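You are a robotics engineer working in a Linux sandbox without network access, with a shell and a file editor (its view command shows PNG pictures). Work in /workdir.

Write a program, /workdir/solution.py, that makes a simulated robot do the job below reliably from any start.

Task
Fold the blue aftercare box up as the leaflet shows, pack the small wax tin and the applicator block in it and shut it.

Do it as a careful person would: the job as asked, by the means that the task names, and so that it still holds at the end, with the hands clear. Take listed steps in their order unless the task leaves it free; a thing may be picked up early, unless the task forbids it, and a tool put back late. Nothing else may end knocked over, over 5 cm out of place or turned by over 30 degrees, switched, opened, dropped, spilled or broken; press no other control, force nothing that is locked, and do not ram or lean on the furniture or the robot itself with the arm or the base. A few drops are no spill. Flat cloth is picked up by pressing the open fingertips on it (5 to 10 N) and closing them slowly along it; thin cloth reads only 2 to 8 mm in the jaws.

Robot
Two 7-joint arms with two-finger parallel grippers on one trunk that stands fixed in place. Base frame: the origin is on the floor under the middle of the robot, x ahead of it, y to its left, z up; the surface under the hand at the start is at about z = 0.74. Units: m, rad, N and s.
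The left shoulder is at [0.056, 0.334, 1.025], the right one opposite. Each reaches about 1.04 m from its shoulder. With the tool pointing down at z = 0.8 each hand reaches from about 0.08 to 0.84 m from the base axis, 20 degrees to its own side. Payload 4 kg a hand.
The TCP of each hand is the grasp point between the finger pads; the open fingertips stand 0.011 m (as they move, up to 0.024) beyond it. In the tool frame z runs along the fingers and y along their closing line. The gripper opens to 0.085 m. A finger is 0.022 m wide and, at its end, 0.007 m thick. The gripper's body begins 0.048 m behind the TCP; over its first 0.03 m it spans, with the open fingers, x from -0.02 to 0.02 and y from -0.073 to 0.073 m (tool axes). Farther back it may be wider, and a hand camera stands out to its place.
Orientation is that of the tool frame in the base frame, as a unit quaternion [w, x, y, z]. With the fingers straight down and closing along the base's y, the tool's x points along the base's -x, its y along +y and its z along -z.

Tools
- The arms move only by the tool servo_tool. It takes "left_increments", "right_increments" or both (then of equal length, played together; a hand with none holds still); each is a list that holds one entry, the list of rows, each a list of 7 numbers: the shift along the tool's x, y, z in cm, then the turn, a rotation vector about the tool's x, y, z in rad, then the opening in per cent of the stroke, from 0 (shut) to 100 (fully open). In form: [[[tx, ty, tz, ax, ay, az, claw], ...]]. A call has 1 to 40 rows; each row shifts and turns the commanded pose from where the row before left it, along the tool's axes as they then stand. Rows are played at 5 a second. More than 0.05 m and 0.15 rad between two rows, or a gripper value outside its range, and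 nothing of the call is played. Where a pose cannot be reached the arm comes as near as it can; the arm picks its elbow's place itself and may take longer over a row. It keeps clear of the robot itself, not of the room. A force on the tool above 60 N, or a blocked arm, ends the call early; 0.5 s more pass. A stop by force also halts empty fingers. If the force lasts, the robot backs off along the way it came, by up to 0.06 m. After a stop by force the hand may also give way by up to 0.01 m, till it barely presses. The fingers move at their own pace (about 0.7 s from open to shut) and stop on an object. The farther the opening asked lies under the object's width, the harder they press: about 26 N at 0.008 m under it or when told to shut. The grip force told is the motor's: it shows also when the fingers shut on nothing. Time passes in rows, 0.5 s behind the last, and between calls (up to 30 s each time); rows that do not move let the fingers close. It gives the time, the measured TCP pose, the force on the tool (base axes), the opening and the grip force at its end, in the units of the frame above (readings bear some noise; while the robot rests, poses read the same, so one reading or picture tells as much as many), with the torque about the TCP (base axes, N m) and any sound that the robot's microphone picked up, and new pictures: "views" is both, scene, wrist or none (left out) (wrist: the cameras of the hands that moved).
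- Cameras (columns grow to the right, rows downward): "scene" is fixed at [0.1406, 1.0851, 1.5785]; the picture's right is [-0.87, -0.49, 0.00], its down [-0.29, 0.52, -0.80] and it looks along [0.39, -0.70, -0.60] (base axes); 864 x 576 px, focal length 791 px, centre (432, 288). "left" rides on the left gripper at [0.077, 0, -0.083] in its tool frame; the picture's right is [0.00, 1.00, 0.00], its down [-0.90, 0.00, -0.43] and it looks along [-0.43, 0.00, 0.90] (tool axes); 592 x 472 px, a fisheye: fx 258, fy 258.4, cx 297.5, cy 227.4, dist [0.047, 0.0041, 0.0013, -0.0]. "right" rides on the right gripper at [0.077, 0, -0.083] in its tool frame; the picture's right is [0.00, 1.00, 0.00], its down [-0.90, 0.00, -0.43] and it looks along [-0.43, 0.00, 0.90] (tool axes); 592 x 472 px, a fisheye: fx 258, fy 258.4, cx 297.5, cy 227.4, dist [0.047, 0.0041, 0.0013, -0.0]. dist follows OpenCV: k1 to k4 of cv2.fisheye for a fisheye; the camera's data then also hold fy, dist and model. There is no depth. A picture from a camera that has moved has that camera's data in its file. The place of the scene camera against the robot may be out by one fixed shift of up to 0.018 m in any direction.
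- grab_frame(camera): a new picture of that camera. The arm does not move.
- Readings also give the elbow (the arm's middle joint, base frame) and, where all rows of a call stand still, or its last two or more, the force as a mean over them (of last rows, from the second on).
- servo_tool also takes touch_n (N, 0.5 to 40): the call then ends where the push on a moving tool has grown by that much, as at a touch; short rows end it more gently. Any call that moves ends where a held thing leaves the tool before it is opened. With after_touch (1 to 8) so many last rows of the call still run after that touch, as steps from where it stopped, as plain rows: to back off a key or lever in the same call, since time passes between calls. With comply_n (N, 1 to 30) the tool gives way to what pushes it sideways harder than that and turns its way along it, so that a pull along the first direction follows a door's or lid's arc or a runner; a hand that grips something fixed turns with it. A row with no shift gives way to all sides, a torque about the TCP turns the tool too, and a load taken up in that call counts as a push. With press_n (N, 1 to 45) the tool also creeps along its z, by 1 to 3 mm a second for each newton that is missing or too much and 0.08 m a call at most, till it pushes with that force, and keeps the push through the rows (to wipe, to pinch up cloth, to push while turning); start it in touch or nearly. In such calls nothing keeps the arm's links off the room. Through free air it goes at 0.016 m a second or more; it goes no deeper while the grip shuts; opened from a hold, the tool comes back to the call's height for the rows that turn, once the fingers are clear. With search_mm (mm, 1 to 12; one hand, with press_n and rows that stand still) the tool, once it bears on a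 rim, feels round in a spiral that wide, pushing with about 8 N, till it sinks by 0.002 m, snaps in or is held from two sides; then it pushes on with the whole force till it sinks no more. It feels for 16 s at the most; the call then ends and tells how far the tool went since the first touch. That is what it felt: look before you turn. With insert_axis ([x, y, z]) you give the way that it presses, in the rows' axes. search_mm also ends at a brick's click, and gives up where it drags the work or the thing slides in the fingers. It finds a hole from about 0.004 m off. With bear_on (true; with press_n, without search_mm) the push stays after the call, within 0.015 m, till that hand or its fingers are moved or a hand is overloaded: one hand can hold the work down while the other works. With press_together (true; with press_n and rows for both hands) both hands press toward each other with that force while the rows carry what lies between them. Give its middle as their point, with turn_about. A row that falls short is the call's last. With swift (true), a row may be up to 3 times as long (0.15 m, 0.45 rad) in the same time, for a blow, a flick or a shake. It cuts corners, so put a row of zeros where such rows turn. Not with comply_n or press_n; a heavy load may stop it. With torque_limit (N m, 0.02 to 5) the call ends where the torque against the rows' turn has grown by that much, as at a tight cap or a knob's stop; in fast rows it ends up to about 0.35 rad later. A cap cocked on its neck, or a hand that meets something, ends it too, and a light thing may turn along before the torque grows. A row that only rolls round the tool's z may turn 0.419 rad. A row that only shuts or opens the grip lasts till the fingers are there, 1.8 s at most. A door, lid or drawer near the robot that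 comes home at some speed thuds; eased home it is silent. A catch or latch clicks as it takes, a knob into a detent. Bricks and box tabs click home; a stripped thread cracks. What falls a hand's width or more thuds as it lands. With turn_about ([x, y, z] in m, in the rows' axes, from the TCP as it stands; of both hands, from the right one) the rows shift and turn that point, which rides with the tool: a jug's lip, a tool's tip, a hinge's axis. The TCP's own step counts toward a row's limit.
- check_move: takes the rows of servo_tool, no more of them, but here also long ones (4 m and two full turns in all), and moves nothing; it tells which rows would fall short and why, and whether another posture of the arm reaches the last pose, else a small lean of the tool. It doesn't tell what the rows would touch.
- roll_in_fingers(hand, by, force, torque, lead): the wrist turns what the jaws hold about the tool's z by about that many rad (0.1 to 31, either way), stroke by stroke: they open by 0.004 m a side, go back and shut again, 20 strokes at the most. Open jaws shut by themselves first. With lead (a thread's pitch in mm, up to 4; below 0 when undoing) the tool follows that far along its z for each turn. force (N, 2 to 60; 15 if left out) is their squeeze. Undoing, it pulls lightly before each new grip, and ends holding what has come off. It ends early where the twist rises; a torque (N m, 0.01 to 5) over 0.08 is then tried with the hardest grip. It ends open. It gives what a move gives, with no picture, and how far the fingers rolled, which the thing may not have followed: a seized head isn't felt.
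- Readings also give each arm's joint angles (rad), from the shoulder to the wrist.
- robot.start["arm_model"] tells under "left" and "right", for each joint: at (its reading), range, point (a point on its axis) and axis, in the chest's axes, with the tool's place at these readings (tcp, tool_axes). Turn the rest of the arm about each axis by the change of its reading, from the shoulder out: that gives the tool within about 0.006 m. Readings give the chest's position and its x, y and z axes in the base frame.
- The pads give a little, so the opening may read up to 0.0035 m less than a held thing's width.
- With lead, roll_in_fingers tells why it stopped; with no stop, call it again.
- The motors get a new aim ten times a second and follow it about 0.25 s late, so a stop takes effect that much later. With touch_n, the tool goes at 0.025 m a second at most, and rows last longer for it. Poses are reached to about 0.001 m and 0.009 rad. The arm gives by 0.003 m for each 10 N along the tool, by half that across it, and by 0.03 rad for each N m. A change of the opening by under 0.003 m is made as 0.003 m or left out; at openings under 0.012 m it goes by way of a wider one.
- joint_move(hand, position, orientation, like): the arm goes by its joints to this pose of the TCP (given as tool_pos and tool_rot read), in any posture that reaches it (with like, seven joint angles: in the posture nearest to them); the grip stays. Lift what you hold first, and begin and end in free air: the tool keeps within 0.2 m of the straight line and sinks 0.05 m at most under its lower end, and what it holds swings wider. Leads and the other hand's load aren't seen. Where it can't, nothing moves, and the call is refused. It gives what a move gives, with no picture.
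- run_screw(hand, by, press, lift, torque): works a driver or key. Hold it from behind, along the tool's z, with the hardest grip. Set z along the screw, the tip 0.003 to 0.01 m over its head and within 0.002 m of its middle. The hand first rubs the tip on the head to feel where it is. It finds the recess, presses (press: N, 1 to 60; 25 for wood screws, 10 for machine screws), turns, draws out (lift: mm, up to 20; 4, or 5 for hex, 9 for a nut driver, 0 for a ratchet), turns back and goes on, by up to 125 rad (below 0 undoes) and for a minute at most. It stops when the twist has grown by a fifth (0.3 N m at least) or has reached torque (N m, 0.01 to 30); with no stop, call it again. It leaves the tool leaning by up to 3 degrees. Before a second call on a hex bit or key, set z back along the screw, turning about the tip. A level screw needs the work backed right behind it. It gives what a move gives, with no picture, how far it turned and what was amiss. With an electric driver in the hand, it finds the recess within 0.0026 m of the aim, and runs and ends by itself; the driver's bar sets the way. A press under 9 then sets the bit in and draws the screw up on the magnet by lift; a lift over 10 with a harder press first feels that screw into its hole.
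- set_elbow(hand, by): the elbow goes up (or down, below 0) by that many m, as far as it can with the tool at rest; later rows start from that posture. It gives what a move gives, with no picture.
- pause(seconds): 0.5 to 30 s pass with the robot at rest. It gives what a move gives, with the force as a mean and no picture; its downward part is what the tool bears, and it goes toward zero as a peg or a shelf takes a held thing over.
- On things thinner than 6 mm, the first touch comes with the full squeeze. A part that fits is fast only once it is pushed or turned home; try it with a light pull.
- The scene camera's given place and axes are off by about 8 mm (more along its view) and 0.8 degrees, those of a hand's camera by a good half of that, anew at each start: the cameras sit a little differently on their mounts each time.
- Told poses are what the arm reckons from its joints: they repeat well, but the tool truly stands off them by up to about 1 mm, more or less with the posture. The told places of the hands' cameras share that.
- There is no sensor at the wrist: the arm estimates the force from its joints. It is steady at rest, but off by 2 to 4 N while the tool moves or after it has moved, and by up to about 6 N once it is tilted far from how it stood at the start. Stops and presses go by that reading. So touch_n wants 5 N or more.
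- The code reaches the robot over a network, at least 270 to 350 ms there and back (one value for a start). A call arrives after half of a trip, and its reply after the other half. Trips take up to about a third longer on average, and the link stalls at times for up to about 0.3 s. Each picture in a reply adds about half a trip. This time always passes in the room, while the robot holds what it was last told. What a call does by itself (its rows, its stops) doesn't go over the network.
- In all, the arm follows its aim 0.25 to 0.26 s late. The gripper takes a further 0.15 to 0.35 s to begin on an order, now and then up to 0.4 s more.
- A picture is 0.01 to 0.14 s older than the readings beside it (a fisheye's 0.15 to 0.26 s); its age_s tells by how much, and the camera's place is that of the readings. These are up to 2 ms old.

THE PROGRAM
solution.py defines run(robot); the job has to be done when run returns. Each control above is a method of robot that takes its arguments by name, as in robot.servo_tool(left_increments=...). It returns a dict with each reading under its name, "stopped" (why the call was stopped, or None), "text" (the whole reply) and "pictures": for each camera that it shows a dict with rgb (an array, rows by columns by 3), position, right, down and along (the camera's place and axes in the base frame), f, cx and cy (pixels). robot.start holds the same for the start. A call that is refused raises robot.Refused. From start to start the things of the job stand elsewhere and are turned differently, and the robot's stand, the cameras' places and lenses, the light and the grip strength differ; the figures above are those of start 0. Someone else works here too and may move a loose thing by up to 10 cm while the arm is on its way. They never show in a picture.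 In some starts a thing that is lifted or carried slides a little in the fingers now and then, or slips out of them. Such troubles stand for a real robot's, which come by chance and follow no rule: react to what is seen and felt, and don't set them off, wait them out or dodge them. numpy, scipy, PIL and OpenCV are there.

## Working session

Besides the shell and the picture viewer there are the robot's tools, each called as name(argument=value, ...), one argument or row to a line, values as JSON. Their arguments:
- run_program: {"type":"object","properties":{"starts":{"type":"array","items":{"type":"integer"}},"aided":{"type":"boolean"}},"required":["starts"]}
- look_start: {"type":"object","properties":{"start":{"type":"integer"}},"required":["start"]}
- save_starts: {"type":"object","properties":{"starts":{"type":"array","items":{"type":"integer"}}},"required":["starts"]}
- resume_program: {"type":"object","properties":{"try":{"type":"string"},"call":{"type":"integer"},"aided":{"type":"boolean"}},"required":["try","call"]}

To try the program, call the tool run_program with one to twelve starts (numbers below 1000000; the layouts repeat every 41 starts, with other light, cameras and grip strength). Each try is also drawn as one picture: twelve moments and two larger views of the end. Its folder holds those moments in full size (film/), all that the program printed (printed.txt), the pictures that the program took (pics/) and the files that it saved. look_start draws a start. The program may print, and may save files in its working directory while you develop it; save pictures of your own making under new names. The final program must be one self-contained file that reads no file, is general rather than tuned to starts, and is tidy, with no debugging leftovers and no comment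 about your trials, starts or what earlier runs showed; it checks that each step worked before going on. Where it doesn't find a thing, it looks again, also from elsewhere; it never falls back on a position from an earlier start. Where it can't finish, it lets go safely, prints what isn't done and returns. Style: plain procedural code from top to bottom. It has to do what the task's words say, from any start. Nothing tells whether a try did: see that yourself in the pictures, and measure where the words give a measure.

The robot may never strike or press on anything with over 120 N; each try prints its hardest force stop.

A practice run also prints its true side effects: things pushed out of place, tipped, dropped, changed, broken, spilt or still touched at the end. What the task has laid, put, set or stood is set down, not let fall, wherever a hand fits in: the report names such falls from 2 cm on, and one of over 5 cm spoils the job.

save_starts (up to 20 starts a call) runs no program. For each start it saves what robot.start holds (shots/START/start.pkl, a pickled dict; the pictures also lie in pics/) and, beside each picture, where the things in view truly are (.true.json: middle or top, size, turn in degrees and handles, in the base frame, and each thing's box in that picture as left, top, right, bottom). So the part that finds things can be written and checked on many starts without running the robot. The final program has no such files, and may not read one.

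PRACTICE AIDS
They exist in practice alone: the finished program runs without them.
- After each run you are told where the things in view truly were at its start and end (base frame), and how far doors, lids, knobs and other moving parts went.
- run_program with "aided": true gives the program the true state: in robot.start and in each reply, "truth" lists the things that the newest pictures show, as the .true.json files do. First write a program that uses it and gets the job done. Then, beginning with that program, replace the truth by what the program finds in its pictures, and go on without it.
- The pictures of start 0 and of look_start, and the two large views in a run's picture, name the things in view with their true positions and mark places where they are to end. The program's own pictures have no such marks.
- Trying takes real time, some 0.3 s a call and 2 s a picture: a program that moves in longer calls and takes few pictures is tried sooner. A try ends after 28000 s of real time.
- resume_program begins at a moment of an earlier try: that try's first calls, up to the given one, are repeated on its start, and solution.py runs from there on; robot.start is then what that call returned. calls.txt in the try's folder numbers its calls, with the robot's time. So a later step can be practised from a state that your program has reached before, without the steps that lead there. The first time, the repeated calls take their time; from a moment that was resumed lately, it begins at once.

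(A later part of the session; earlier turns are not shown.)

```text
truly, parts that move: blue aftercare box left back ear turns from 90 (shut) to 0 (open) degrees: 0 at the start, -33.7 to 0 on the way, -19.8 at the end; blue aftercare box left lid wing turns from 90 (shut) to 0 (open) degrees: 0 at the start, 0 to 0.1 on the way, 0.1 at the end; blue aftercare box back wall turns from 90 (shut) to 0 (open) degrees: -0 at the start, -0 to -0 on the way, 0 at the end; blue aftercare box left side turns from 90 (shut) to 0 (open) degrees: -0 at the start, -0 to 148.3 on the way, 88.8 at the end; blue aftercare box inner wall turns from 90 (shut) to 0 (open) degrees: 0 at the start, 0 to 0 on the way, 0 at the end; blue aftercare box lid turns from 90 (shut) to 0 (open) degrees: 0 at the start, 0 to 0 on the way, -0 at the end; blue aftercare box wall top turns from 90 (shut) to 0 (open) degrees: -0 at the start, -0 to 0.1 on the way, 0.1 at the end; blue aftercare box front wall turns from 90 (shut) to 0 (open) degrees: -0 at the start, -0 to -0 on the way, 0 at the end
Trying to fold up the sides: the box does not look as it should
Trying to fold up the sides: the box does not look as it should
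Trying to fold up the sides: the box does not look as it should
Trying to fold up the sides: the box does not look as it should
Trying to fold up the sides: the box does not look as it should
Not done: fold up the sides; fold in the back ears; fold in the front ears; raise the front wall; roll the front wall over and lock it; raise the back wall; fold the wings; fold the flap; pack the tin; pack the block; shut the lid

start 434: the program ran to its end; ended at 774 s after 208 calls; force stops 0; side effects: none; picture: runs/095_start434/film.png
truly, at the start (base frame, m): blue aftercare box middle [0.664, 0.17, 0.741], turned 9.0 degrees; small wax tin middle [0.692, -0.213, 0.749], turned 170.0 degrees; blue aftercare box inside top [0.664, 0.172, 0.743], turned 9.0 degrees; applicator block middle [0.769, -0.055, 0.749], turned -136.0 degrees; blue aftercare box left back ear middle [0.546, 0.26, 0.741], turned to 0.0 degrees (shut 90.0, open 0.0); blue aftercare box left side middle [0.563, 0.154, 0.741], turned to -0.0 degrees (shut 90.0, open 0.0); blue aftercare box back wall middle [0.647, 0.276, 0.741], turned to -0.0 degrees (shut 90.0, open 0.0); blue aftercare box left front ear middle [0.58, 0.048, 0.741], turned to -0.0 degrees (shut 90.0, open 0.0); blue aftercare box left lid wing middle [0.54, 0.366, 0.741], turned to 0.0 degrees (shut 90.0, open 0.0); blue aftercare box lid middle [0.631, 0.377, 0.741], turned to 0.0 degrees (shut 90.0, open 0.0); blue aftercare box front wall middle [0.681, 0.065, 0.741], turned to -0.0 degrees (shut 90.0, open 0.0); blue aftercare box wall top middle [0.685, 0.036, 0.741], turned to -0.0 degrees (shut 90.0, open 0.0); blue aftercare box right back ear middle [0.748, 0.292, 0.741], turned to 0.0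 degrees (shut 90.0, open 0.0); blue aftercare box right side middle [0.765, 0.187, 0.741], turned to -0.0 degrees (shut 90.0, open 0.0); blue aftercare box inner wall middle [0.69, 0.008, 0.741], turned to 0.0 degrees (shut 90.0, open 0.0); blue aftercare box right lid wing middle [0.721, 0.395, 0.741], turned to 0.0 degrees (shut 90.0, open 0.0)
truly, at the end (base frame, m): blue aftercare box inside top [0.56, 0.122, 0.743], turned 0.0 degrees; blue aftercare box wall top middle [0.559, 0.042, 0.793], turned to 87.7 degrees (shut 90.0, open 0.0); blue aftercare box lid flap middle [0.559, 0.05, 0.77], turned to 86.7 degrees (shut 90.0, open 0.0); blue aftercare box front wall middle [0.559, 0.039, 0.767], turned to 89.4 degrees (shut 90.0, open 0.0); blue aftercare box inner wall middle [0.559, 0.046, 0.768], turned to 91.5 degrees (shut 90.0, open 0.0); blue aftercare box lid middle [0.56, 0.128, 0.792], turned to 93.0 degrees (shut 90.0, open 0.0); blue aftercare box right lid wing middle [0.63, 0.124, 0.772], turned to 94.9 degrees (shut 90.0, open 0.0); blue aftercare box left lid wing middle [0.49, 0.125, 0.772], turned to 96.7 degrees (shut 90.0, open 0.0); blue aftercare box right side middle [0.637, 0.12, 0.767], turned to 89.4 degrees (shut 90.0, open 0.0); blue aftercare box left side middle [0.483, 0.121, 0.767], turned to 89.4 degrees (shut 90.0, open 0.0); blue aftercare box back wall middle [0.56, 0.203, 0.767], turned to 87.6 degrees (shut 90.0, open 0.0)
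truly, parts that move: blue aftercare box left back ear turns from 90 (shut) to 0 (open) degrees: 0 at the start, -29.5 to 157.2 on the way, 89.4 at the end; blue aftercare box left side turns from 90 (shut) to 0 (open) degrees: -0 at the start, -0.1 to 147.3 on the way, 89.4 at the end; blue aftercare box back wall turns from 90 (shut) to 0 (open) degrees: -0 at the start, -0.5 to 90.6 on the way, 87.6 at the end; blue aftercare box left front ear turns from 90 (shut) to 0 (open) degrees: -0 at the start, -29.5 to 158.1 on the way, 89.6 at the end; blue aftercare box left lid wing turns from 90 (shut) to 0 (open) degrees: 0 at the start, 0 to 163.4 on the way, 96.7 at the end; blue aftercare box lid turns from 90 (shut) to 0 (open) degrees: 0 at the start, 0 to 93 on the way, 93 at the end; blue aftercare box front wall turns from 90 (shut) to 0 (open) degrees: -0 at the start, -0 to 91.1 on the way, 89.4 at the end; blue aftercare box wall top turns from 90 (shut) to 0 (open) degrees: -0 at the start, -2.7 to 89.1 on the way, 87.7 at the end
Trying to pack the tin: stopped in row 6 (right hand): the held thing left the tool; the commanded pose is now the measured one
The box is folded, packed and shut.

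start 476: the program ran to its end; ended at 800 s after 210 calls; force stops 0; side effects: none; picture: runs/095_start476/film.png
truly, at the start (base frame, m): blue aftercare box middle [0.558, 0.184, 0.741], turned -13.0 degrees; small wax tin middle [0.72, -0.033, 0.749], turned -171.0 degrees; blue aftercare box inside top [0.559, 0.185, 0.743], turned -13.0 degrees; applicator block middle [0.585, -0.151, 0.749], turned 113.0 degrees; blue aftercare box left side middle [0.459, 0.206, 0.741], turned to -0.0 degrees (shut 90.0, open 0.0); blue aftercare box left back ear middle [0.482, 0.31, 0.741], turned to 0.0 degrees (shut 90.0, open 0.0); blue aftercare box back wall middle [0.582, 0.288, 0.741], turned to -0.0 degrees (shut 90.0, open 0.0); blue aftercare box left front ear middle [0.435, 0.101, 0.741], turned to -0.0 degrees (shut 90.0, open 0.0); blue aftercare box front wall middle [0.535, 0.079, 0.741], turned to -0.0 degrees (shut 90.0, open 0.0); blue aftercare box left lid wing middle [0.516, 0.411, 0.741], turned to 0.0 degrees (shut 90.0, open 0.0); blue aftercare box lid middle [0.605, 0.388, 0.741], turned to 0.0 degrees (shut 90.0, open 0.0); blue aftercare box right side middle [0.658, 0.161, 0.741], turned to -0.0 degrees (shut 90.0, open 0.0); blue aftercare box wall top middle [0.529, 0.051, 0.741], turned to -0.0 degrees (shut 90.0, open 0.0); blue aftercare box right back ear middle [0.681, 0.265, 0.741], turned to 0.0 degrees (shut 90.0, open 0.0); blue aftercare box inner wall middle [0.522, 0.023, 0.741], turned to 0.0 degrees (shut 90.0, open 0.0); blue aftercare box right front ear middle [0.634, 0.056, 0.741], turned to -0.0 degrees (shut 90.0, open 0.0)
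truly, at the end (base frame, m): blue aftercare box inside top [0.53, 0.142, 0.743], turned -3.0 degrees; blue aftercare box wall top middle [0.525, 0.062, 0.793], turned to 87.0 degrees (shut 90.0, open 0.0); blue aftercare box front wall middle [0.525, 0.058, 0.767], turned to 89.4 degrees (shut 90.0, open 0.0); blue aftercare box lid flap middle [0.526, 0.07, 0.77], turned to 86.7 degrees (shut 90.0, open 0.0); blue aftercare box inner wall middle [0.526, 0.066, 0.768], turned to 92.2 degrees (shut 90.0, open 0.0); blue aftercare box lid middle [0.53, 0.147, 0.792], turned to 93.1 degrees (shut 90.0, open 0.0); blue aftercare box right lid wing middle [0.6, 0.14, 0.772], turned to 95.6 degrees (shut 90.0, open 0.0); blue aftercare box left lid wing middle [0.46, 0.148, 0.772], turned to 96.2 degrees (shut 90.0, open 0.0); blue aftercare box right side middle [0.606, 0.136, 0.767], turned to 89.4 degrees (shut 90.0, open 0.0); blue aftercare box left side middle [0.453, 0.144, 0.767], turned to 89.4 degrees (shut 90.0, open 0.0); blue aftercare box left back ear middle [0.486, 0.221, 0.767], turned to 89.5 degrees (shut 90.0, open 0.0); blue aftercare box back wall middle [0.534, 0.223, 0.767], turned to 87.6 degrees (shut 90.0, open 0.0); leaflet middle [0.899, 0.129, 0.873], turned -89.0 degrees
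truly, parts that move: blue aftercare box left side turns from 90 (shut) to 0 (open) degrees: -0 at the start, -0 to 146.9 on the way, 89.4 at the end; blue aftercare box left back ear turns from 90 (shut) to 0 (open) degrees: 0 at the start, -27.9 to 158.4 on the way, 89.5 at the end; blue aftercare box back wall turns from 90 (shut) to 0 (open) degrees: -0 at the start, -0.5 to 90.6 on the way, 87.6 at the end; blue aftercare box left front ear turns from 90 (shut) to 0 (open) degrees: -0 at the start, -27.9 to 158.4 on the way, 89.6 at the end; blue aftercare box front wall turns from 90 (shut) to 0 (open) degrees: -0 at the start, -0 to 91.7 on the way, 89.4 at the end; blue aftercare box left lid wing turns from 90 (shut) to 0 (open) degrees: 0 at the start, 0 to 162.4 on the way, 96.2 at the end; blue aftercare box lid turns from 90 (shut) to 0 (open) degrees: 0 at the start, 0 to 93.1 on the way, 93.1 at the end; blue aftercare box right side turns from 90 (shut) to 0 (open) degrees: -0 at the start, -0 to 145.2 on the way, 89.4 at the end
Trying to pack the tin: the tin is no longer where it was
The box is folded, packed and shut.
```

```bash
cd /workdir; wc -l src/*.py; dev/l 95.138 "== fold_sides" 60 220
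```

```text
  134 src/a_head.py
  265 src/b_move.py
  184 src/c_see.py
  183 src/d_room.py
  283 src/e_setout.py
  362 src/f_fold.py
  126 src/g_pack.py
 1537 total
/workdir/runs/095_start138
== fold_sides at call 38 [503. 0.8] 2.6 [-1. -0.4 4.9 0.3 -0.3 -0.3] [-0.1 3.5 -3.9 -0.2 0.3 0.3]
 J [0.3 0.7 -0.1 1.7 -0.3 0.7 -1.7] [0.3 0.5 0. 1.7 -0.2 0.9 -1.8]
39 118s view_from<overlook B[0.5 93.8 162.7] e[0.5 0.5 -1.1] f[-2 0 -1] o0.0/19 
 T box[0. -0.8 2.] -0.6d t0
 SEE box[0.1 -1.4 2.] -0.6d t0 s- 0/0 s+ -1/0
40 121s hold_floor<fold_sides F[0.6 -7.1 30] e[0.6 -0.5 -3.3] f[0 0 1] o0.0/18 
41 123s bear<hold_floor F[0.5 -6.6 28.3] e[5.5 3.3 17] f[-3 -2 36] o0.0/15 
42 125s bear<hold_floor F[0.3 -6.7 28.3] e[7.2 5 16.7] f[0 1 33] o0.0/15 
43 126s view_from<overlook B[-0.5 93.3 163.6] e[-0.5 -0.1 -0.2] f[-1 -1 -1] o0.0/19 hold[0.3 -6.7][0 1 33] 
 T box[0.1 -1.4 1.] -0.6d t0
 SEE box[0.3 -1.2 1.] -0.6d t0 s- -0/0 s+ 0/0
44 131s lift_side<fold_sides B[-118.5 41.8 115.6] e[0 0.1 0] f[0 -2 1] o39.9/0 hold[0.5 -6.6][2 2 33] 
45 134s lift_edge<lift_side B[-120.2 12 23.6] e[-0.3 0.2 1] f[-1 -1 4] o39.9/0 hold[0.5 -6.6][2 2 33] 
46 137s lift_edge<lift_side B[-112.6 11 24.3] e[-15.7 -0.7 -2.5] f[-21 -5 3] o44.4/10 hold[0.1 -6.6][8 4 30] 
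47 142s lift_edge<lift_side B[-68.8 12.7 68.3] e[0.5 0.9 0.1] f[-1 -2 0] o39.9/0 hold[0.6 -8][1 1 32] 
48 144s lift_side<fold_sides B[-120.4 12.5 77.7] e[0.1 0.7 0.1] f[1 -3 0] o39.9/0 hold[0.6 -8][1 1 32] 
49 146s view_from<overlook B[-0.2 94 164.3] e[-0.2 0.6 0.5] f[-2 -2 1] o0.0/19 hold[0.6 -8][1 0 32] 
 T s-=1.0 box[2.3 -2.3 1.] -0.6d t0
 SEE box[0.5 -1. 1.] -0.1d t0 s- 1/1 s+ 0/0
50 151s lift_side<fold_sides B[-116.8 41.9 115.8] e[1.6 0.2 0.2] f[0 -2 1] o39.9/0 hold[-1.1 -6.7][1 1 32] 
51 154s lift_edge<lift_side B[-118.8 12.1 23.1] e[1.2 0.3 0.5] f[0 -2 4] o39.9/1 hold[-1.2 -6.7][1 1 32] 
52 158s lift_edge<lift_side B[-114.7 12.3 22.8] e[-17.7 0.6 -4] f[-24 -1 2] o45.2/11 hold[-1.6 -6.8][7 3 30] 
53 163s lift_edge<lift_side B[-69.9 12.2 67.4] e[1.1 0.4 -0.1] f[-1 -2 1] o39.9/0 hold[-1 -7.4][1 1 32] 
54 165s lift_side<fold_sides B[-119.1 12.2 76.7] e[1.4 0.4 -0.9] f[0 -2 0] o39.9/0 hold[-1 -7.4][1 1 32] 
55 168s view_from<overlook B[1 94 163.3] e[1 0.7 -0.5] f[0 -1 1] o0.0/19 hold[-1.1 -7.4][1 1 32] 
 T box[1.5 -1. 1.] -0.1d t0
 SEE box[0.3 -0.6 1.] 0.1d t0 s- 0/1 s+ 0/0
56 172s lift_side<fold_sides B[-118.5 41.8 115.2] e[-0.1 0 -0.4] f[-1 -2 1] o39.9/0 hold[-2.3 -6.9][1 1 32] 
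57 175s lift_edge<lift_side B[-119.4 11.8 23.3] e[0.5 0 0.7] f[-1 -3 4] o39.9/0 hold[-2.3 -6.9][1 1 32] 
58 178s lift_edge<lift_side B[-115.8 11.8 22.8] e[-18.9 0.1 -4] f[-25 -1 2] o45.6/11 hold[-2.7 -6.9][7 2 30] 
59 183s lift_edge<lift_side B[-70.1 11.6 67.7] e[0.9 -0.1 0.2] f[0 -3 -2] o40.5/0 hold[-2.4 -6.9][-2 0 33] 
60 184s lift_side<fold_sides B[-119.9 11.6 77] e[0.5 -0.2 -0.6] f[0 -3 1] o40.5/0 hold[-2.4 -6.9][-2 0 33] 
61 187s view_from<overlook B[0.7 93.2 163.5] e[0.7 -0.1 -0.3] f[-2 -1 1] o0.0/18 hold[-2.4 -6.9][-2 0 33] 
 T s-=0.0 box[0.3 -0.6 1.] 0.1d t0
 SEE box[1.2 -0.5 1.] 0.1d t0 s- -1/0 s+ 1/0
62 191s lift_side<fold_sides B[-119.6 41 115.5] e[-1.1 -0.8 -0.1] f[0 -2 1] o39.9/0 hold[-1.5 -6.8][-2 0 32] 
63 194s lift_edge<lift_side B[-119.8 11.5 23.4] e[0.2 -0.3 0.8] f[-1 -3 3] o39.9/0 hold[-1.5 -6.8][-2 0 33] 
64 197s lift_edge<lift_side B[-114.9 11 23.7] e[-18 -0.7 -3.1] f[-24 -1 2] o44.9/12 hold[-2.1 -6.7][6 2 30] 
65 200s lift_edge<lift_side B[-105.3 11.5 30] e[-34.3 -0.3 -37.5] f[-1 -2 0] o39.9/0 hold[-0.3 -7.5][-3 0 2] stopped in row 9 (right hand): the force on the tool passed its limit at 60 N (the reading
== TROUBLE stopped in row 9 (right hand): the force on the tool passed its limit at 60 N (the readings are from after the stop); the commanded pose is now the measured one
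66 203s release<clear_hands B[-106.5 11.1 30.1] e[-1.2 -0.4 0.1] f[0 -2 0] o62.1/0 hold[-0.3 -7.2][-2 0 2] 
67 204s let_go<release B[-107.7 11.1 41] e[-1.2 -0.1 0.9] f[-1 -2 0] o62.1/0 hold[-0.4 -7.2][-2 0 2] 
68 206s back_off<clear_hands B[-116.9 29.7 96.8] e[-2.1 0.5 0.1] f[0 -3 0] o62.1/0 hold[-0.4 -7.2][-2 0 2] 
69 208s rise<clear_hands B[-116.2 29.7 260.8] e[-1.4 0.4 0.8] f[0 -2 -1] o62.1/0 hold[-0.4 -7.2][-3 0 2] 
70 210s let_go<release F[-2.3 -5.9 38.9] e[-1.9 1.3 -0.3] f[-1 1 0] o0.0/19 
71 211s back_off<clear_hands F[-3.7 -35.5 91.4] e[-1.6 0.4 -0.5] f[-1 0 0] o0.0/19 
72 213s rise<clear_hands F[-3.4 -35.7 260.3] e[-1.3 0.2 0.3] f[-1 1 1] o0.0/18 
== fold_sides at call 72 [504.8 -0.5] 1.9 [-1. -0.4 4.9 0.3 -0.3 -0.3] [-0.1 3.5 -3.9 -0.2 0.3 0.3]
 J [0.2 0.5 -0.2 1.6 -0.4 1. -1.7] [0.8 0.2 0.1 1.9 -0.2 0.8 -2.1]
73 216s view_from<overlook B[-0.5 93.3 163.1] e[-0.5 0 -0.7] f[-2 -1 0] o0.0/20 
 T box[2.2 -0.6 2.] 0.1d t0
 SEE box[-0.3 -0.3 2.] 0.3d t0 s- -0/0 s+ 0/0
74 220s hold_floor<fold_sides F[-0.1 -6.2 33.2] e[-0.1 0.4 -0.1] f[-1 0 1] o0.0/19 
75 222s bear<hold_floor F[-0.4 -6.5 28.3] e[4.6 3.5 17.1] f[-4 0 31] o0.0/15 
76 224s bear<hold_floor F[-0.6 -6.6 28.3] e[6.9 3.9 20.4] f[-1 1 35] o0.0/16 
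77 225s view_from<overlook B[-0.8 93.1 164.3] e[-0.8 -0.3 0.5] f[-1 -1 0] o0.0/21 hold[-0.6 -6.6][-1 1 35] 
 T box[-0.3 -0.3 1.] 0.3d t0
 SEE box[-0.1 -0.5 1.] 0.3d t0 s- -0/0 s+ 0/0
78 230s lift_side<fold_sides B[-117.8 42.3 115.4] e[0.6 0.5 -0.2] f[1 -2 -1] o39.9/0 hold[-0.4 -6.8][-1 1 35] 
79 233s lift_edge<lift_side B[-120.8 12.3 23.3] e[-0.9 0.6 0.7] f[-5 -2 4] o40.5/1 hold[-0.4 -6.8][-1 1 35] 
```

```bash
cd /workdir; cat src/a_head.py src/b_move.py src/c_see.py
```

```text
"""Fold the blue aftercare box as the leaflet shows, pack the tin and the block, and shut it.

Lengths are in mm and angles in degrees. Moves are written in the box frame: its origin is on
the table under the middle of the box floor, y points to the lid, x away from the robot, z up.
The hand at the box's front end is F, the one at its lid end is B.
"""
import re
from types import SimpleNamespace

import cv2
import numpy as np
from scipy.spatial import cKDTree
from scipy.spatial.transform import Rotation

TABLE = 740.0
SHOULDER = {'left': np.array([60.0, 334.0, 1025.0]), 'right': np.array([60.0, -334.0, 1025.0])}
MIDDLE_SPIN = {'left': 145, 'right': -145}
WRIST_BEHIND_TCP = 310.0
WRIST_NEAREST, WRIST_REACH = 265.0, 722.0
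DOWN = np.diag([-1.0, 1.0, -1.0])
STAY = (None, None, None)
SIDES = (-1, 1)
TRIES = 8

F, B = 'right', 'left'
box = SimpleNamespace(origin=np.array([0.0, 0.0, TABLE]), axes=np.eye(3), angle={})
arms = SimpleNamespace(robot=None, reading=None, aim={}, holder=None, clicks=0)
mount = {'left': np.zeros(6), 'right': np.zeros(6), 'scene': np.zeros(6)}
room = SimpleNamespace(inside=None, clear=None, things={}, workplace=None)


class Trouble(Exception):
    """A step did not come out as it should."""


def vec(*values):
    return np.array(values, float)


def cos(a):
    return np.cos(np.radians(a))


def sin(a):
    return np.sin(np.radians(a))


def turn(axis, a=1.0):
    return cv2.Rodrigues(np.radians(np.asarray(axis, float) * a))[0]


def rx(a):
    return turn((1, 0, 0), a)


def ry(a):
    return turn((0, 1, 0), a)


def rz(a):
    return turn((0, 0, 1), a)


def heading(v):
    return np.degrees(np.arctan2(v[1], v[0]))


def wrap(a, period=360):
    return (a + period / 2) % period - period / 2


# ---------------------------------------------------------------- the card

def card_panels():
    """Each panel of the flat blank: parent, a point on its crease, crease axis, outline."""
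    def strip(y0, w0, y1, w1):
        return [(-w0, y0), (w0, y0), (w1, y1), (-w1, y1)]

    panels = {'floor': (None, (0, 0), (1, 0), strip(-81.6, 76.5, 81.6, 76.5))}
    for name, parent, y0, w0, y1, w1 in (
            ('front', 'floor', -81.6, 77.5, -132.5, 77.5), ('top', 'front', -132.5, 74, -139.3, 74),
            ('inner', 'top', -139.3, 74, -189.5, 71), ('back', 'floor', 81.7, 75, 132.7, 75),
            ('lid', 'back', 132.7, 72, 285.6, 72), ('flap', 'lid', 285.6, 67, 327.5, 56)):
        panels[name] = (parent, (0, y0), (np.sign(y0), 0), strip(y0, w0, y1, w1))
    for s in SIDES:
        side = [(76.5, -78.2), (76.5, 78.2), (127.5, 78.2), (127.5, -78.2)]
        wing = [(72, 279), (72, 136), (91, 146), (105, 163), (115, 188), (115, 261)]
        panels['side', s] = ('floor', (s * 76.5, 0), (0, -s), [(s * x, y) for x, y in side])
        panels['wing', s] = ('lid', (s * 72, 0), (0, -s), [(s * x, y) for x, y in wing])
        for e, tip in ((-1, 138.5), (1, 137)):
            ear = [(79, 78.2), (125.5, 78.2), (125.5, 118), (115, tip), (79, tip)]
            panels['ear', s, e] = (('side', s), (0, e * 78.2), (e, 0), [(s * x, e * y) for x, y in ear])
    return panels


def card_edges():
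    """Points along all panel borders: panel number, place, outward normal, and if it is a cut."""
    rows = []
    for number, (name, (_, _, _, outline)) in enumerate(PANELS.items()):
        corners = np.array(outline, float)
        creases = [p for key, p in PANELS.items() if p[0] == name or key == name != 'floor']
        for a, b in zip(corners, np.roll(corners, -1, 0)):
            length = np.linalg.norm(b - a)
            out = vec(b[1] - a[1], a[0] - b[0]) / length
            out *= np.sign(out @ (a - corners.mean(0)))
            cut = not any(abs(out @ axis) < 0.01 and abs(out @ (a - point)) < 2
                          for _, point, axis, _ in creases)
            count = int(length / 6)
            rows += [(number, *(a + (b - a) * (i + 1) / (count + 1)), 1.5, *out, 0, cut)
                     for i in range(count)]
    rows = np.array(rows)
    return rows[:, 0].astype(int), rows[:, 1:4], rows[:, 4:7], rows[:, 7] > 0


PANELS = card_panels()
EDGE_PANEL, EDGE_POINT, EDGE_OUT, EDGE_CUT = card_edges()


def panel_places(origin, axes, angle):
    """The turn and shift that take each panel from the flat blank to the base frame."""
    places = {None: (axes, origin)}
    for name, (parent, point, axis, _) in PANELS.items():
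        rot, shift = places[parent]
        pivot = vec(*point, 1.5)
        fold = turn((*axis, 0), angle.get(name, 0))
        places[name] = (rot @ fold, shift + rot @ (pivot - fold @ pivot))
    return np.array([places[n][0] for n in PANELS]), np.array([places[n][1] for n in PANELS])


def on_lid(back, lid, x, along, off):
    """The point that lies so far along the lid from its crease and so far off its inner side."""
    return vec(x, 81.7, 1.5) + rx(back) @ (vec(0, 51, 0) + rx(lid) @ vec(0, along, off))


# ---------------------------------------------------------------- moving

ACROSS = rz(180) @ DOWN  # jaws close along the box's y, camera on the far side
TOE = (11, 0, 0)  # the edge of the shut fingertips on the camera's side
HEEL = (-11, 0, 0)


def end_of(hand):
    return -1 if hand == F else 1


def outward(hand, lean=0, tilt=0):
    """Jaws close along the box's x; the camera and the lean are toward the hand's own end."""
    return rx(-end_of(hand) * lean) @ ry(tilt) @ rz(-end_of(hand) * 90) @ DOWN


def tip_length(gap):
    """How far the fingertips stand beyond the TCP at this opening."""
    return 24 - 54.8 * (0.993 - np.sqrt(1 - (0.12 + gap / 159) ** 2))


def at(point, rot, gap, spot=(0, 0, 0)):
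    """The pose that puts this spot of the fingertips on the point."""
    return vec(*point) - rot @ (vec(*spot) + (0, 0, tip_length(gap))), rot, gap


def jaws(gap):
    return [(None, None, gap), STAY, STAY, STAY]


def dwell(seconds):
    """Keep still; a bent crease takes some seconds to set."""
    return [STAY] * (5 * seconds)


def to_base(point):
    return box.origin + np.asarray(point) @ box.axes.T


def to_box(point):
    return (np.asarray(point) - box.origin) @ box.axes


def mirror():
    return np.diag([1, np.sign(np.linalg.det(box.axes)), 1])


def measured(hand):
    w, x, y, z = arms.reading[hand + '_tool_rot']
    return np.array(arms.reading[hand + '_tool_pos']) * 1000, Rotation.from_quat([x, y, z, w]).as_matrix()


def opening(hand):
    return arms.reading[hand + '_opening'] * 1000


def holds(hand):
    return arms.reading[hand + '_finger_force'] > 4 and opening(hand) > 1.5


def force(hand):
    return np.array(arms.reading[hand + '_force']) @ box.axes


def aimed(hand):
    return to_box(arms.aim[hand][0])


def yielded(hand):
    """How far what the hand touches keeps it from where it is aimed."""
    return to_box(measured(hand)[0]) - aimed(hand)


def lean_and_spin(hand, rot):
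    """Split an orientation into its lean and its spin, within the range of the hand's last joint."""
    axis = np.cross((0, 0, -1), rot[:, 2])
    size = np.linalg.norm(axis) + 1e-12
    lean = axis / size * np.degrees(np.arctan2(size, -rot[2, 2]))
    return lean, MIDDLE_SPIN[hand] + wrap(heading((turn(-lean) @ rot @ DOWN)[:, 0]) - MIDDLE_SPIN[hand])


def trace(hand, waypoints, step):
    """Cut a path into poses of the base frame, one for each row."""
    place, rot, gap = arms.aim[hand]
    lean, spin = lean_and_spin(hand, rot)
    poses = []
    for point, rot, new_gap in waypoints:
        new_place = place if point is None else to_base(point)
        new_lean, new_spin = (lean, spin) if rot is None else lean_and_spin(hand, box.axes @ rot @ mirror())
        gap = gap if new_gap is None else new_gap
        swing = np.linalg.norm(new_lean - lean) + abs(new_spin - spin)
        count = int(max(np.linalg.norm(new_place - place) / step, swing / 8.3)) + 1
        for t in np.linspace(0, 1, count + 1)[1:]:
            between = turn(lean + (new_lean - lean) * t) @ rz(spin + (new_spin - spin) * t) @ DOWN
            poses.append((place + (new_place - place) * t, between, gap))
        place, lean, spin = new_place, new_lean, new_spin
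    return poses


def rows_for(hand, poses):
    rows = []
    for pose in poses:
        place, rot, _ = arms.aim[hand]
        swing = Rotation.from_matrix(rot.T @ pose[1]).as_rotvec()
        rows.append(vec(*rot.T @ (pose[0] - place) / 10, *swing, min(100, pose[2] / 0.85)).tolist())
        arms.aim[hand] = pose
    return rows


def play(paths, step=35, carrying=False, **options):
    """Move the hands along their paths together; a hand that holds the box down keeps its push."""
    if arms.holder:
        paths = {arms.holder: [STAY], **paths}
    poses = {hand: trace(hand, path, step) for hand, path in paths.items()}
    count = max(map(len, poses.values()))
    poses = {hand: part + part[-1:] * (count - len(part)) for hand, part in poses.items()}
    for first in range(0, count, 40):
        before = dict(arms.aim)
        rows = {hand + '_increments': [rows_for(hand, part[first:first + 40])] for hand, part in poses.items()}
        try:
            arms.reading = arms.robot.servo_tool(**rows, **options)
        except arms.robot.Refused as refusal:
            arms.aim = before
            raise Trouble(f'a move was refused: {refusal}')
        text = arms.reading['text']
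        arms.clicks += sum(line.count('click') for line in text.splitlines() if line.startswith('heard'))
        stopped = arms.reading['stopped'] or ''.join(re.findall('.*out of reach.*', text))
        if not stopped:
            continue
        row = re.search(r'row (\d+)', stopped)
        last = min(count, first + (int(row[1]) if row else 1)) - 1
        for hand, part in poses.items():
            halted = arms.reading['stopped'] or hand + ' hand' in stopped
            arms.aim[hand] = (*measured(hand), part[last][2]) if halted else part[last]
        if 'as was asked' in stopped:
            break
        if carrying or 'left the tool' not in stopped:
            raise Trouble(stopped)
        rest = {hand: [(to_box(p), box.axes.T @ r @ mirror(), gap) for p, r, gap in part[last:]]
                for hand, part in poses.items()}
        return play(rest, step, **options)
    return arms.reading


def go(hand, *waypoints, **options):
    return play({hand: waypoints}, **options)


def true_aim(hand):
    """Stops leave the aim a little off; a hand at rest in free air shows by how much."""
    (place, rot, gap), (true_place, true_rot) = arms.aim[hand], measured(hand)
    share = 1.0 if np.linalg.norm(true_place - place) > 3 else 0.5
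    drift = Rotation.from_matrix(true_rot @ rot.T).as_rotvec(degrees=True)
    arms.aim[hand] = place + (true_place - place) * share, turn(drift, share) @ rot, gap


def above(hand, height):
    """The waypoint with the TCP at least so high: straight up, or as near to that as the arm reaches."""
    place, rot, _ = arms.aim[hand]
    place = vec(*place[:2], max(place[2], TABLE + height))
    arm = place - WRIST_BEHIND_TCP * rot[:, 2] - SHOULDER[hand]
    share = np.sqrt(max(0, (WRIST_REACH - 5) ** 2 - arm[2] ** 2)) / np.linalg.norm(arm[:2])
    return to_box(place - vec(*arm[:2], 0) * max(0, 1 - share)), None, None


def softness_of(hand):
    """By how many mm the arm gives under one newton from below."""
    return 0.25 + 1.3e-6 * ((measured(hand)[0] - SHOULDER[hand])[:2] ** 2).sum()


def bear(hand, push):
    """Press down with about this force, by aiming under what the fingertips nearly touch."""
    sag = rz(heading(measured(hand)[0] - SHOULDER[hand])) @ (-0.33, 0, -1) @ box.axes
    softness = softness_of(hand)
    push = min(push, 25 / softness)
    unloaded = force(hand)
    go(hand, (aimed(hand) - (0, 0, 4), None, None),
       (aimed(hand) - (0, 0, 4) + 0.8 * push * softness * sag, None, None), STAY, step=4)
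    felt = force(hand) - unloaded
    depth = vec(felt[0], felt[1], 0) / 1.45 + (push - felt[2]) * softness * sag - yielded(hand)
    depth *= min(1, 27 / np.linalg.norm(depth))
    go(hand, (aimed(hand) + yielded(hand) + depth, None, None), STAY, step=4)
    arms.holder = hand
    if force(hand)[2] - unloaded[2] < 0.5 * push:
        raise Trouble('the fingertips found nothing to press on')


def let_go(hand, height):
    """Ease off whatever push the hand has, then lift it."""
    here = aimed(hand) + yielded(hand)
    if arms.holder == hand:
        arms.holder = None
    go(hand, (here, None, None), (vec(here[0], here[1], max(here[2] + 10, height)), None, None), step=12)


def hold_floor(hand, y, push, lean):
    rot = outward(hand, lean)
    go(hand, above(hand, 100), at((0, y, 75), rot, 0, TOE), STAY, at((0, y, 7), rot, 0, TOE))
    bear(hand, push)
    if (aimed(hand) + yielded(hand))[2] > 36:
        raise Trouble('the fingertips did not get down to the floor of the box')


def base_pose(x, y, height, spin, gap):
    """An upright pose over a place of the base frame."""
    return at(to_box((x, y, TABLE + height)), box.axes.T @ rz(spin) @ DOWN @ mirror(), gap)


def is_twisted(hand):
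    joints = arms.reading[hand + '_joint angles']
    return joints[1] < 0 or joints[5] < 0 or max(abs(joints[2]), abs(joints[4])) > 1.9 or abs(joints[6]) > 2.9


def unwind(hand):
    """Bring the arm into the posture from which its wrist can make all the turns of the job."""
    side = np.sign(SHOULDER[hand][1])
    x, y, z, w = Rotation.from_matrix(rz(side * 90) @ DOWN).as_quat()
    for place in ((0.44, side * 0.3, 1.06), (0.38, side * 0.45, 1.12)):
        try:
            arms.reading = arms.robot.joint_move(hand=hand, position=list(place), orientation=[w, x, y, z],
                                                 like=[-0.4, 0.4, -0.6, 1.5, 0.25, 1.4, 1.35])
        except arms.robot.Refused:
            continue
        arms.aim[hand] = (*measured(hand), arms.aim[hand][2])
        if not arms.reading['stopped']:
            return
    print(f'The {hand} arm did not get into its working posture.')


def stand_aside(hand):
    spin = lean_and_spin(hand, arms.aim[hand][1])[1]
    go(hand, above(hand, 260), base_pose(330, 1.35 * SHOULDER[hand][1], 260, spin, 60), step=45)


def release(hand):
    """Open the jaws and ease off; a thing in them is first set down."""
    if holds(hand) and opening(hand) > 30 and arms.aim[hand][2] > 30:
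        go(hand, (vec(*aimed(hand)[:2], 22), None, None), step=5, touch_n=8)
    if opening(hand) > 1.5:
        go(hand, *jaws(min(85, opening(hand) + 22)))
    let_go(hand, 0)


def back_off(hand):
    go(hand, (aimed(hand) - 60 * arms.aim[hand][1][:, 2] @ box.axes, None, None), step=15)


def rise(hand):
    go(hand, above(hand, 260), STAY, STAY)
    true_aim(hand)


def clear_hands():
    """Draw both hands back from the work, last the one that holds the box down."""
    for hand in sorted(SHOULDER, key=lambda name: name == arms.holder):
        for move in (release, back_off, rise):
            try:
                move(hand)
            except Trouble as trouble:
                print(f'The {hand} hand could not draw back fully: {trouble}')
    for hand in SHOULDER:
        if is_twisted(hand):
            unwind(hand)


# ---------------------------------------------------------------- seeing the card

def views_of(reply):
    views = []
    for name, picture in reply['pictures'].items():
        rgb = cv2.GaussianBlur(np.asarray(picture['rgb'], np.float32), (0, 0), 0.6)
        red, blue = rgb[..., 0], rgb[..., 2]
        views.append(SimpleNamespace(
            name=name, data=picture, rgb=rgb, blue=(blue - red) / (blue + red + 20),
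            place=np.array(picture['position']) * 1000,
            axes=np.array([picture['right'], picture['down'], picture['along']]).T))
    return views


def camera_pose(view, error=None):
    error = mount[view.name] if error is None else error
    return view.place + view.axes @ error[:3], view.axes @ turn(error[3:])


def project(view, points, error=None):
    place, axes = camera_pose(view, error)
    x, y, z = np.moveaxis((points - place) @ axes, -1, 0)
    lens = view.data
    if lens.get('model') == 'fisheye':
        r = np.hypot(x, y) + 1e-9
        t = np.arctan2(r, z)
        scale = t * (1 + sum(k * t ** (2 * i + 2) for i, k in enumerate(lens['dist']))) / r
    else:
        scale = 1 / np.maximum(z, 1)
    return np.stack([lens['cx'] + lens['f'] * scale * x,
                     lens['cy'] + lens.get('fy', lens['f']) * scale * y], -1)


def sample(image, pixels):
    return cv2.remap(image, pixels.astype(np.float32), None, cv2.INTER_LINEAR)


def covered(eye, points, places, reach):
    """Which lines from the eye to the edge points meet another panel before this far past them."""
    hit = np.zeros(len(points), bool)
    distance = np.linalg.norm(points - eye, axis=1)
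    for number, (rot, shift, panel) in enumerate(zip(*places, PANELS.values())):
        start, way = (eye - shift) @ rot, (points - eye) @ rot
        corners = np.array(panel[3], float)
        border = np.roll(corners, -1, 0) - corners
        for level in (0, 3):
            t = (level - start[2]) / (way[:, 2] + 1e-9)
            d = (start[:2] + t[:, None] * way[:, :2])[:, None] - corners
            side = d[..., 0] * border[:, 1] - d[..., 1] * border[:, 0]
            within = (side > 0).all(1) | (side < 0).all(1)
            hit |= within & (EDGE_PANEL != number) & (t > 0) & ((t - 1) * distance < reach)
    return hit


def match_edges(view, places, width):
    """Pair the card's visible edges with steps from blue to tan or wood up to width mm away."""
    eye = camera_pose(view)[0]
    rot, shift = places[0][EDGE_PANEL], places[1][EDGE_PANEL]
    to_eye = eye - np.einsum('nij,nj->ni', rot, EDGE_POINT) - shift
    distance = np.linalg.norm(to_eye, axis=1)
    to_eye /= distance[:, None]
    facing = (rot[:, :, 2] * to_eye).sum(1)
    flat = EDGE_POINT + np.outer(np.sign(facing), (0, 0, 1.5)) + EDGE_OUT * ~EDGE_CUT[:, None]
    point = np.einsum('nij,nj->ni', rot, flat) + shift
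    out = np.einsum('nij,nj->ni', rot, EDGE_OUT)
    pixel = project(view, point)
    normal = (project(view, point + np.cross(out, rot[:, :, 2])) - pixel)[:, ::-1] * (1, -1)
    normal /= np.linalg.norm(normal, axis=1, keepdims=True) + 1e-9
    normal *= np.sign((normal * (project(view, point + out) - pixel)).sum(1))[:, None]
    shown = (abs(facing) > 0.08) & ~covered(eye, point, places, -2.5)
    shown &= EDGE_CUT & ((out * to_eye).sum(1) > 0.35) | ~covered(eye, point + 4 * out, places, 1e4)

    per_mm = view.data['f'] / distance
    span = int(min(60, width * per_mm.max())) + 5
    steps = np.arange(-span, span + 1)
    across = pixel[:, None] + steps[:, None] * normal[:, None]
    blue, tint = sample(view.blue, across), sample(view.rgb, across) @ (-1, 0, 1)
    runs = np.lib.stride_tricks.sliding_window_view(blue, 6, axis=1)
    before, after = runs[..., 2], runs[..., 3]
    step = (before > 0) & (after <= 0) & (runs[..., :3].max(2) > 0.18) & (runs[..., 3:].min(2) < -0.08)
    offset = np.where(step, steps[2:-3] - 0.15 + before / (abs(before - after) + 1e-9), 1e3)
    offset = offset[np.arange(len(offset)), abs(offset).argmin(1)]
    found = shown & (abs(offset) < np.maximum(width * per_mm, 1.5))
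    bare = sample(view.rgb, project(view, point - 4 * out)[None])[0] @ (1, 0, -1.15) > 20
    plain = ((tint > 20 + 0.4 * tint[:, [span]]) | (abs(steps) > (width + 3) * per_mm[:, None])).all(1)
    return SimpleNamespace(found=found, missing=shown & ~found & (bare | plain), flat=flat, normal=normal,
                           pixel=pixel + offset[:, None] * normal, per_mm=per_mm, off=offset / per_mm)


def fit(views, creases=(), cameras=(), widths=(14, 8, 5, 3)):
    """Refine the box's place, these creases and these camera mounts; tell if the model fits."""
    spread = np.array([30, 30, 10] + [20] * len(creases) + [8, 8, 15, 1.5, 1.5, 1.5] * len(cameras))

    def state(x):
        angle = {**box.angle, **{name: x[3 + i] + box.angle.get(name, 0) for i, name in enumerate(creases)}}
        errors = {**mount, **dict(zip(cameras, x[3 + len(creases):].reshape(-1, 6)))}
        return box.origin + (x[0], x[1], 0), rz(x[2]) @ box.axes, angle, errors

    def misfit(x):
        *pose, errors = state(x)
        rots, shifts = panel_places(*pose)
        parts = []
        for view, m in zip(views, matches):
            k = m.found
            point = np.einsum('nij,nj->ni', rots[EDGE_PANEL[k]], m.flat[k]) + shifts[EDGE_PANEL[k]]
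            miss = ((project(view, point, errors[view.name]) - m.pixel[k]) * m.normal[k]).sum(1)
            parts.append(miss / m.per_mm[k])
        return np.concatenate(parts)

    x, old_mount = np.zeros(len(spread)), dict(mount)
    for width in np.repeat(widths, 2):
        places = panel_places(*state(x)[:3])
        mount.update(state(x)[3])
        matches = [match_edges(view, places, width) for view in views]
        miss = misfit(x)
        slope = np.array([misfit(x + 0.1 * unit) - miss for unit in np.eye(len(x))]).T * 10
        change = np.zeros(len(x))
        for _ in range(5):
            weighted = slope.T / (1 + ((miss + slope @ change) * 3 / width) ** 2) / 4
            change = -np.linalg.solve(weighted @ slope + np.diag(spread ** -2.0),
                                      weighted @ miss + x / spread ** 2)
        x = x + change
    found = sum(m.found.sum() for m in matches)
    good = found >= 25 and sum(m.missing.sum() for m in matches) < 0.2 * found
    mount.update(state(x)[3] if good else old_mount)
    if good:
        box.origin, box.axes, box.angle = state(x)[:3]
    return good


def read_crease(views, name):
    """Measure the angle of one crease."""
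    def agreement(angle):
        places = panel_places(box.origin, box.axes, {**box.angle, name: angle})
        matches = [match_edges(view, places, 4) for view in views]
        return sum((1 - np.minimum(m.off[m.found] ** 2, 16) / 32).sum() - m.missing.sum() for m in matches)

    box.angle[name] = max(range(-60 if name[0] == 'ear' else 0, 118, 3),
                          key=lambda angle: agreement(angle) - abs(angle - box.angle.get(name, 0)) / 50)


def watch(hand, *waypoints):
    """Move, come to rest in free air and take pictures."""
    views = views_of(go(hand, *waypoints, STAY, STAY, views='wrist'))
    true_aim(hand)
    return views


def search_box(views):
    """Find the box, folded as it is, within 12 cm of where it was."""
    places = panel_places(box.origin, box.axes, box.angle)
    rot, shift = places[0][EDGE_PANEL], places[1][EDGE_PANEL]
    pairs = np.array([np.einsum('nij,nj->ni', rot, EDGE_POINT + off * EDGE_OUT) + shift for off in (-8, 9)])
    shifts = vec(*[(x, y, 0) for x in range(-120, 121, 8) for y in range(-120, 121, 8)])
    yaws = np.arange(-30, 31, 3)
    scores = -np.add.outer(abs(yaws) / 5, np.linalg.norm(shifts, axis=1) / 20)
    for view in views:
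        rim = pairs[:, ~covered(camera_pose(view)[0], pairs[1], places, 1e4)][:, ::2] - box.origin
        for row, yaw in zip(scores, yaws):
            inner, outer = project(view, (rim @ rz(yaw).T)[:, None] + box.origin + shifts[:, None])
            row += ((sample(view.blue, inner) > 0.1) & (sample(view.blue, outer) < 0)).sum(1)
    i, j = np.unravel_index(scores.argmax(), scores.shape)
    box.origin, box.axes = box.origin + shifts[j], rz(yaws[i]) @ box.axes


def inspect(views, *creases, cameras=()):
    """Bring the box's place and these creases up to date."""
    origin, axes, angle = box.origin, box.axes, box.angle
    for wide, names in ((False, creases), (True, creases), (False, (*reversed(angle), *creases))):
        box.origin, box.axes, box.angle = origin, axes, dict(angle)
        if wide:
            search_box(views)
        fit(views)
        for name in names:
            read_crease(views, name)
        if fit(views, list(dict.fromkeys(names)), cameras):
            break
    else:
        box.origin, box.axes, box.angle = origin, axes, angle
        raise Trouble('the box does not look as it should')
    if arms.holder and np.linalg.norm(box.origin - origin) > 18:
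        raise Trouble('the box has moved from under the hand')
```

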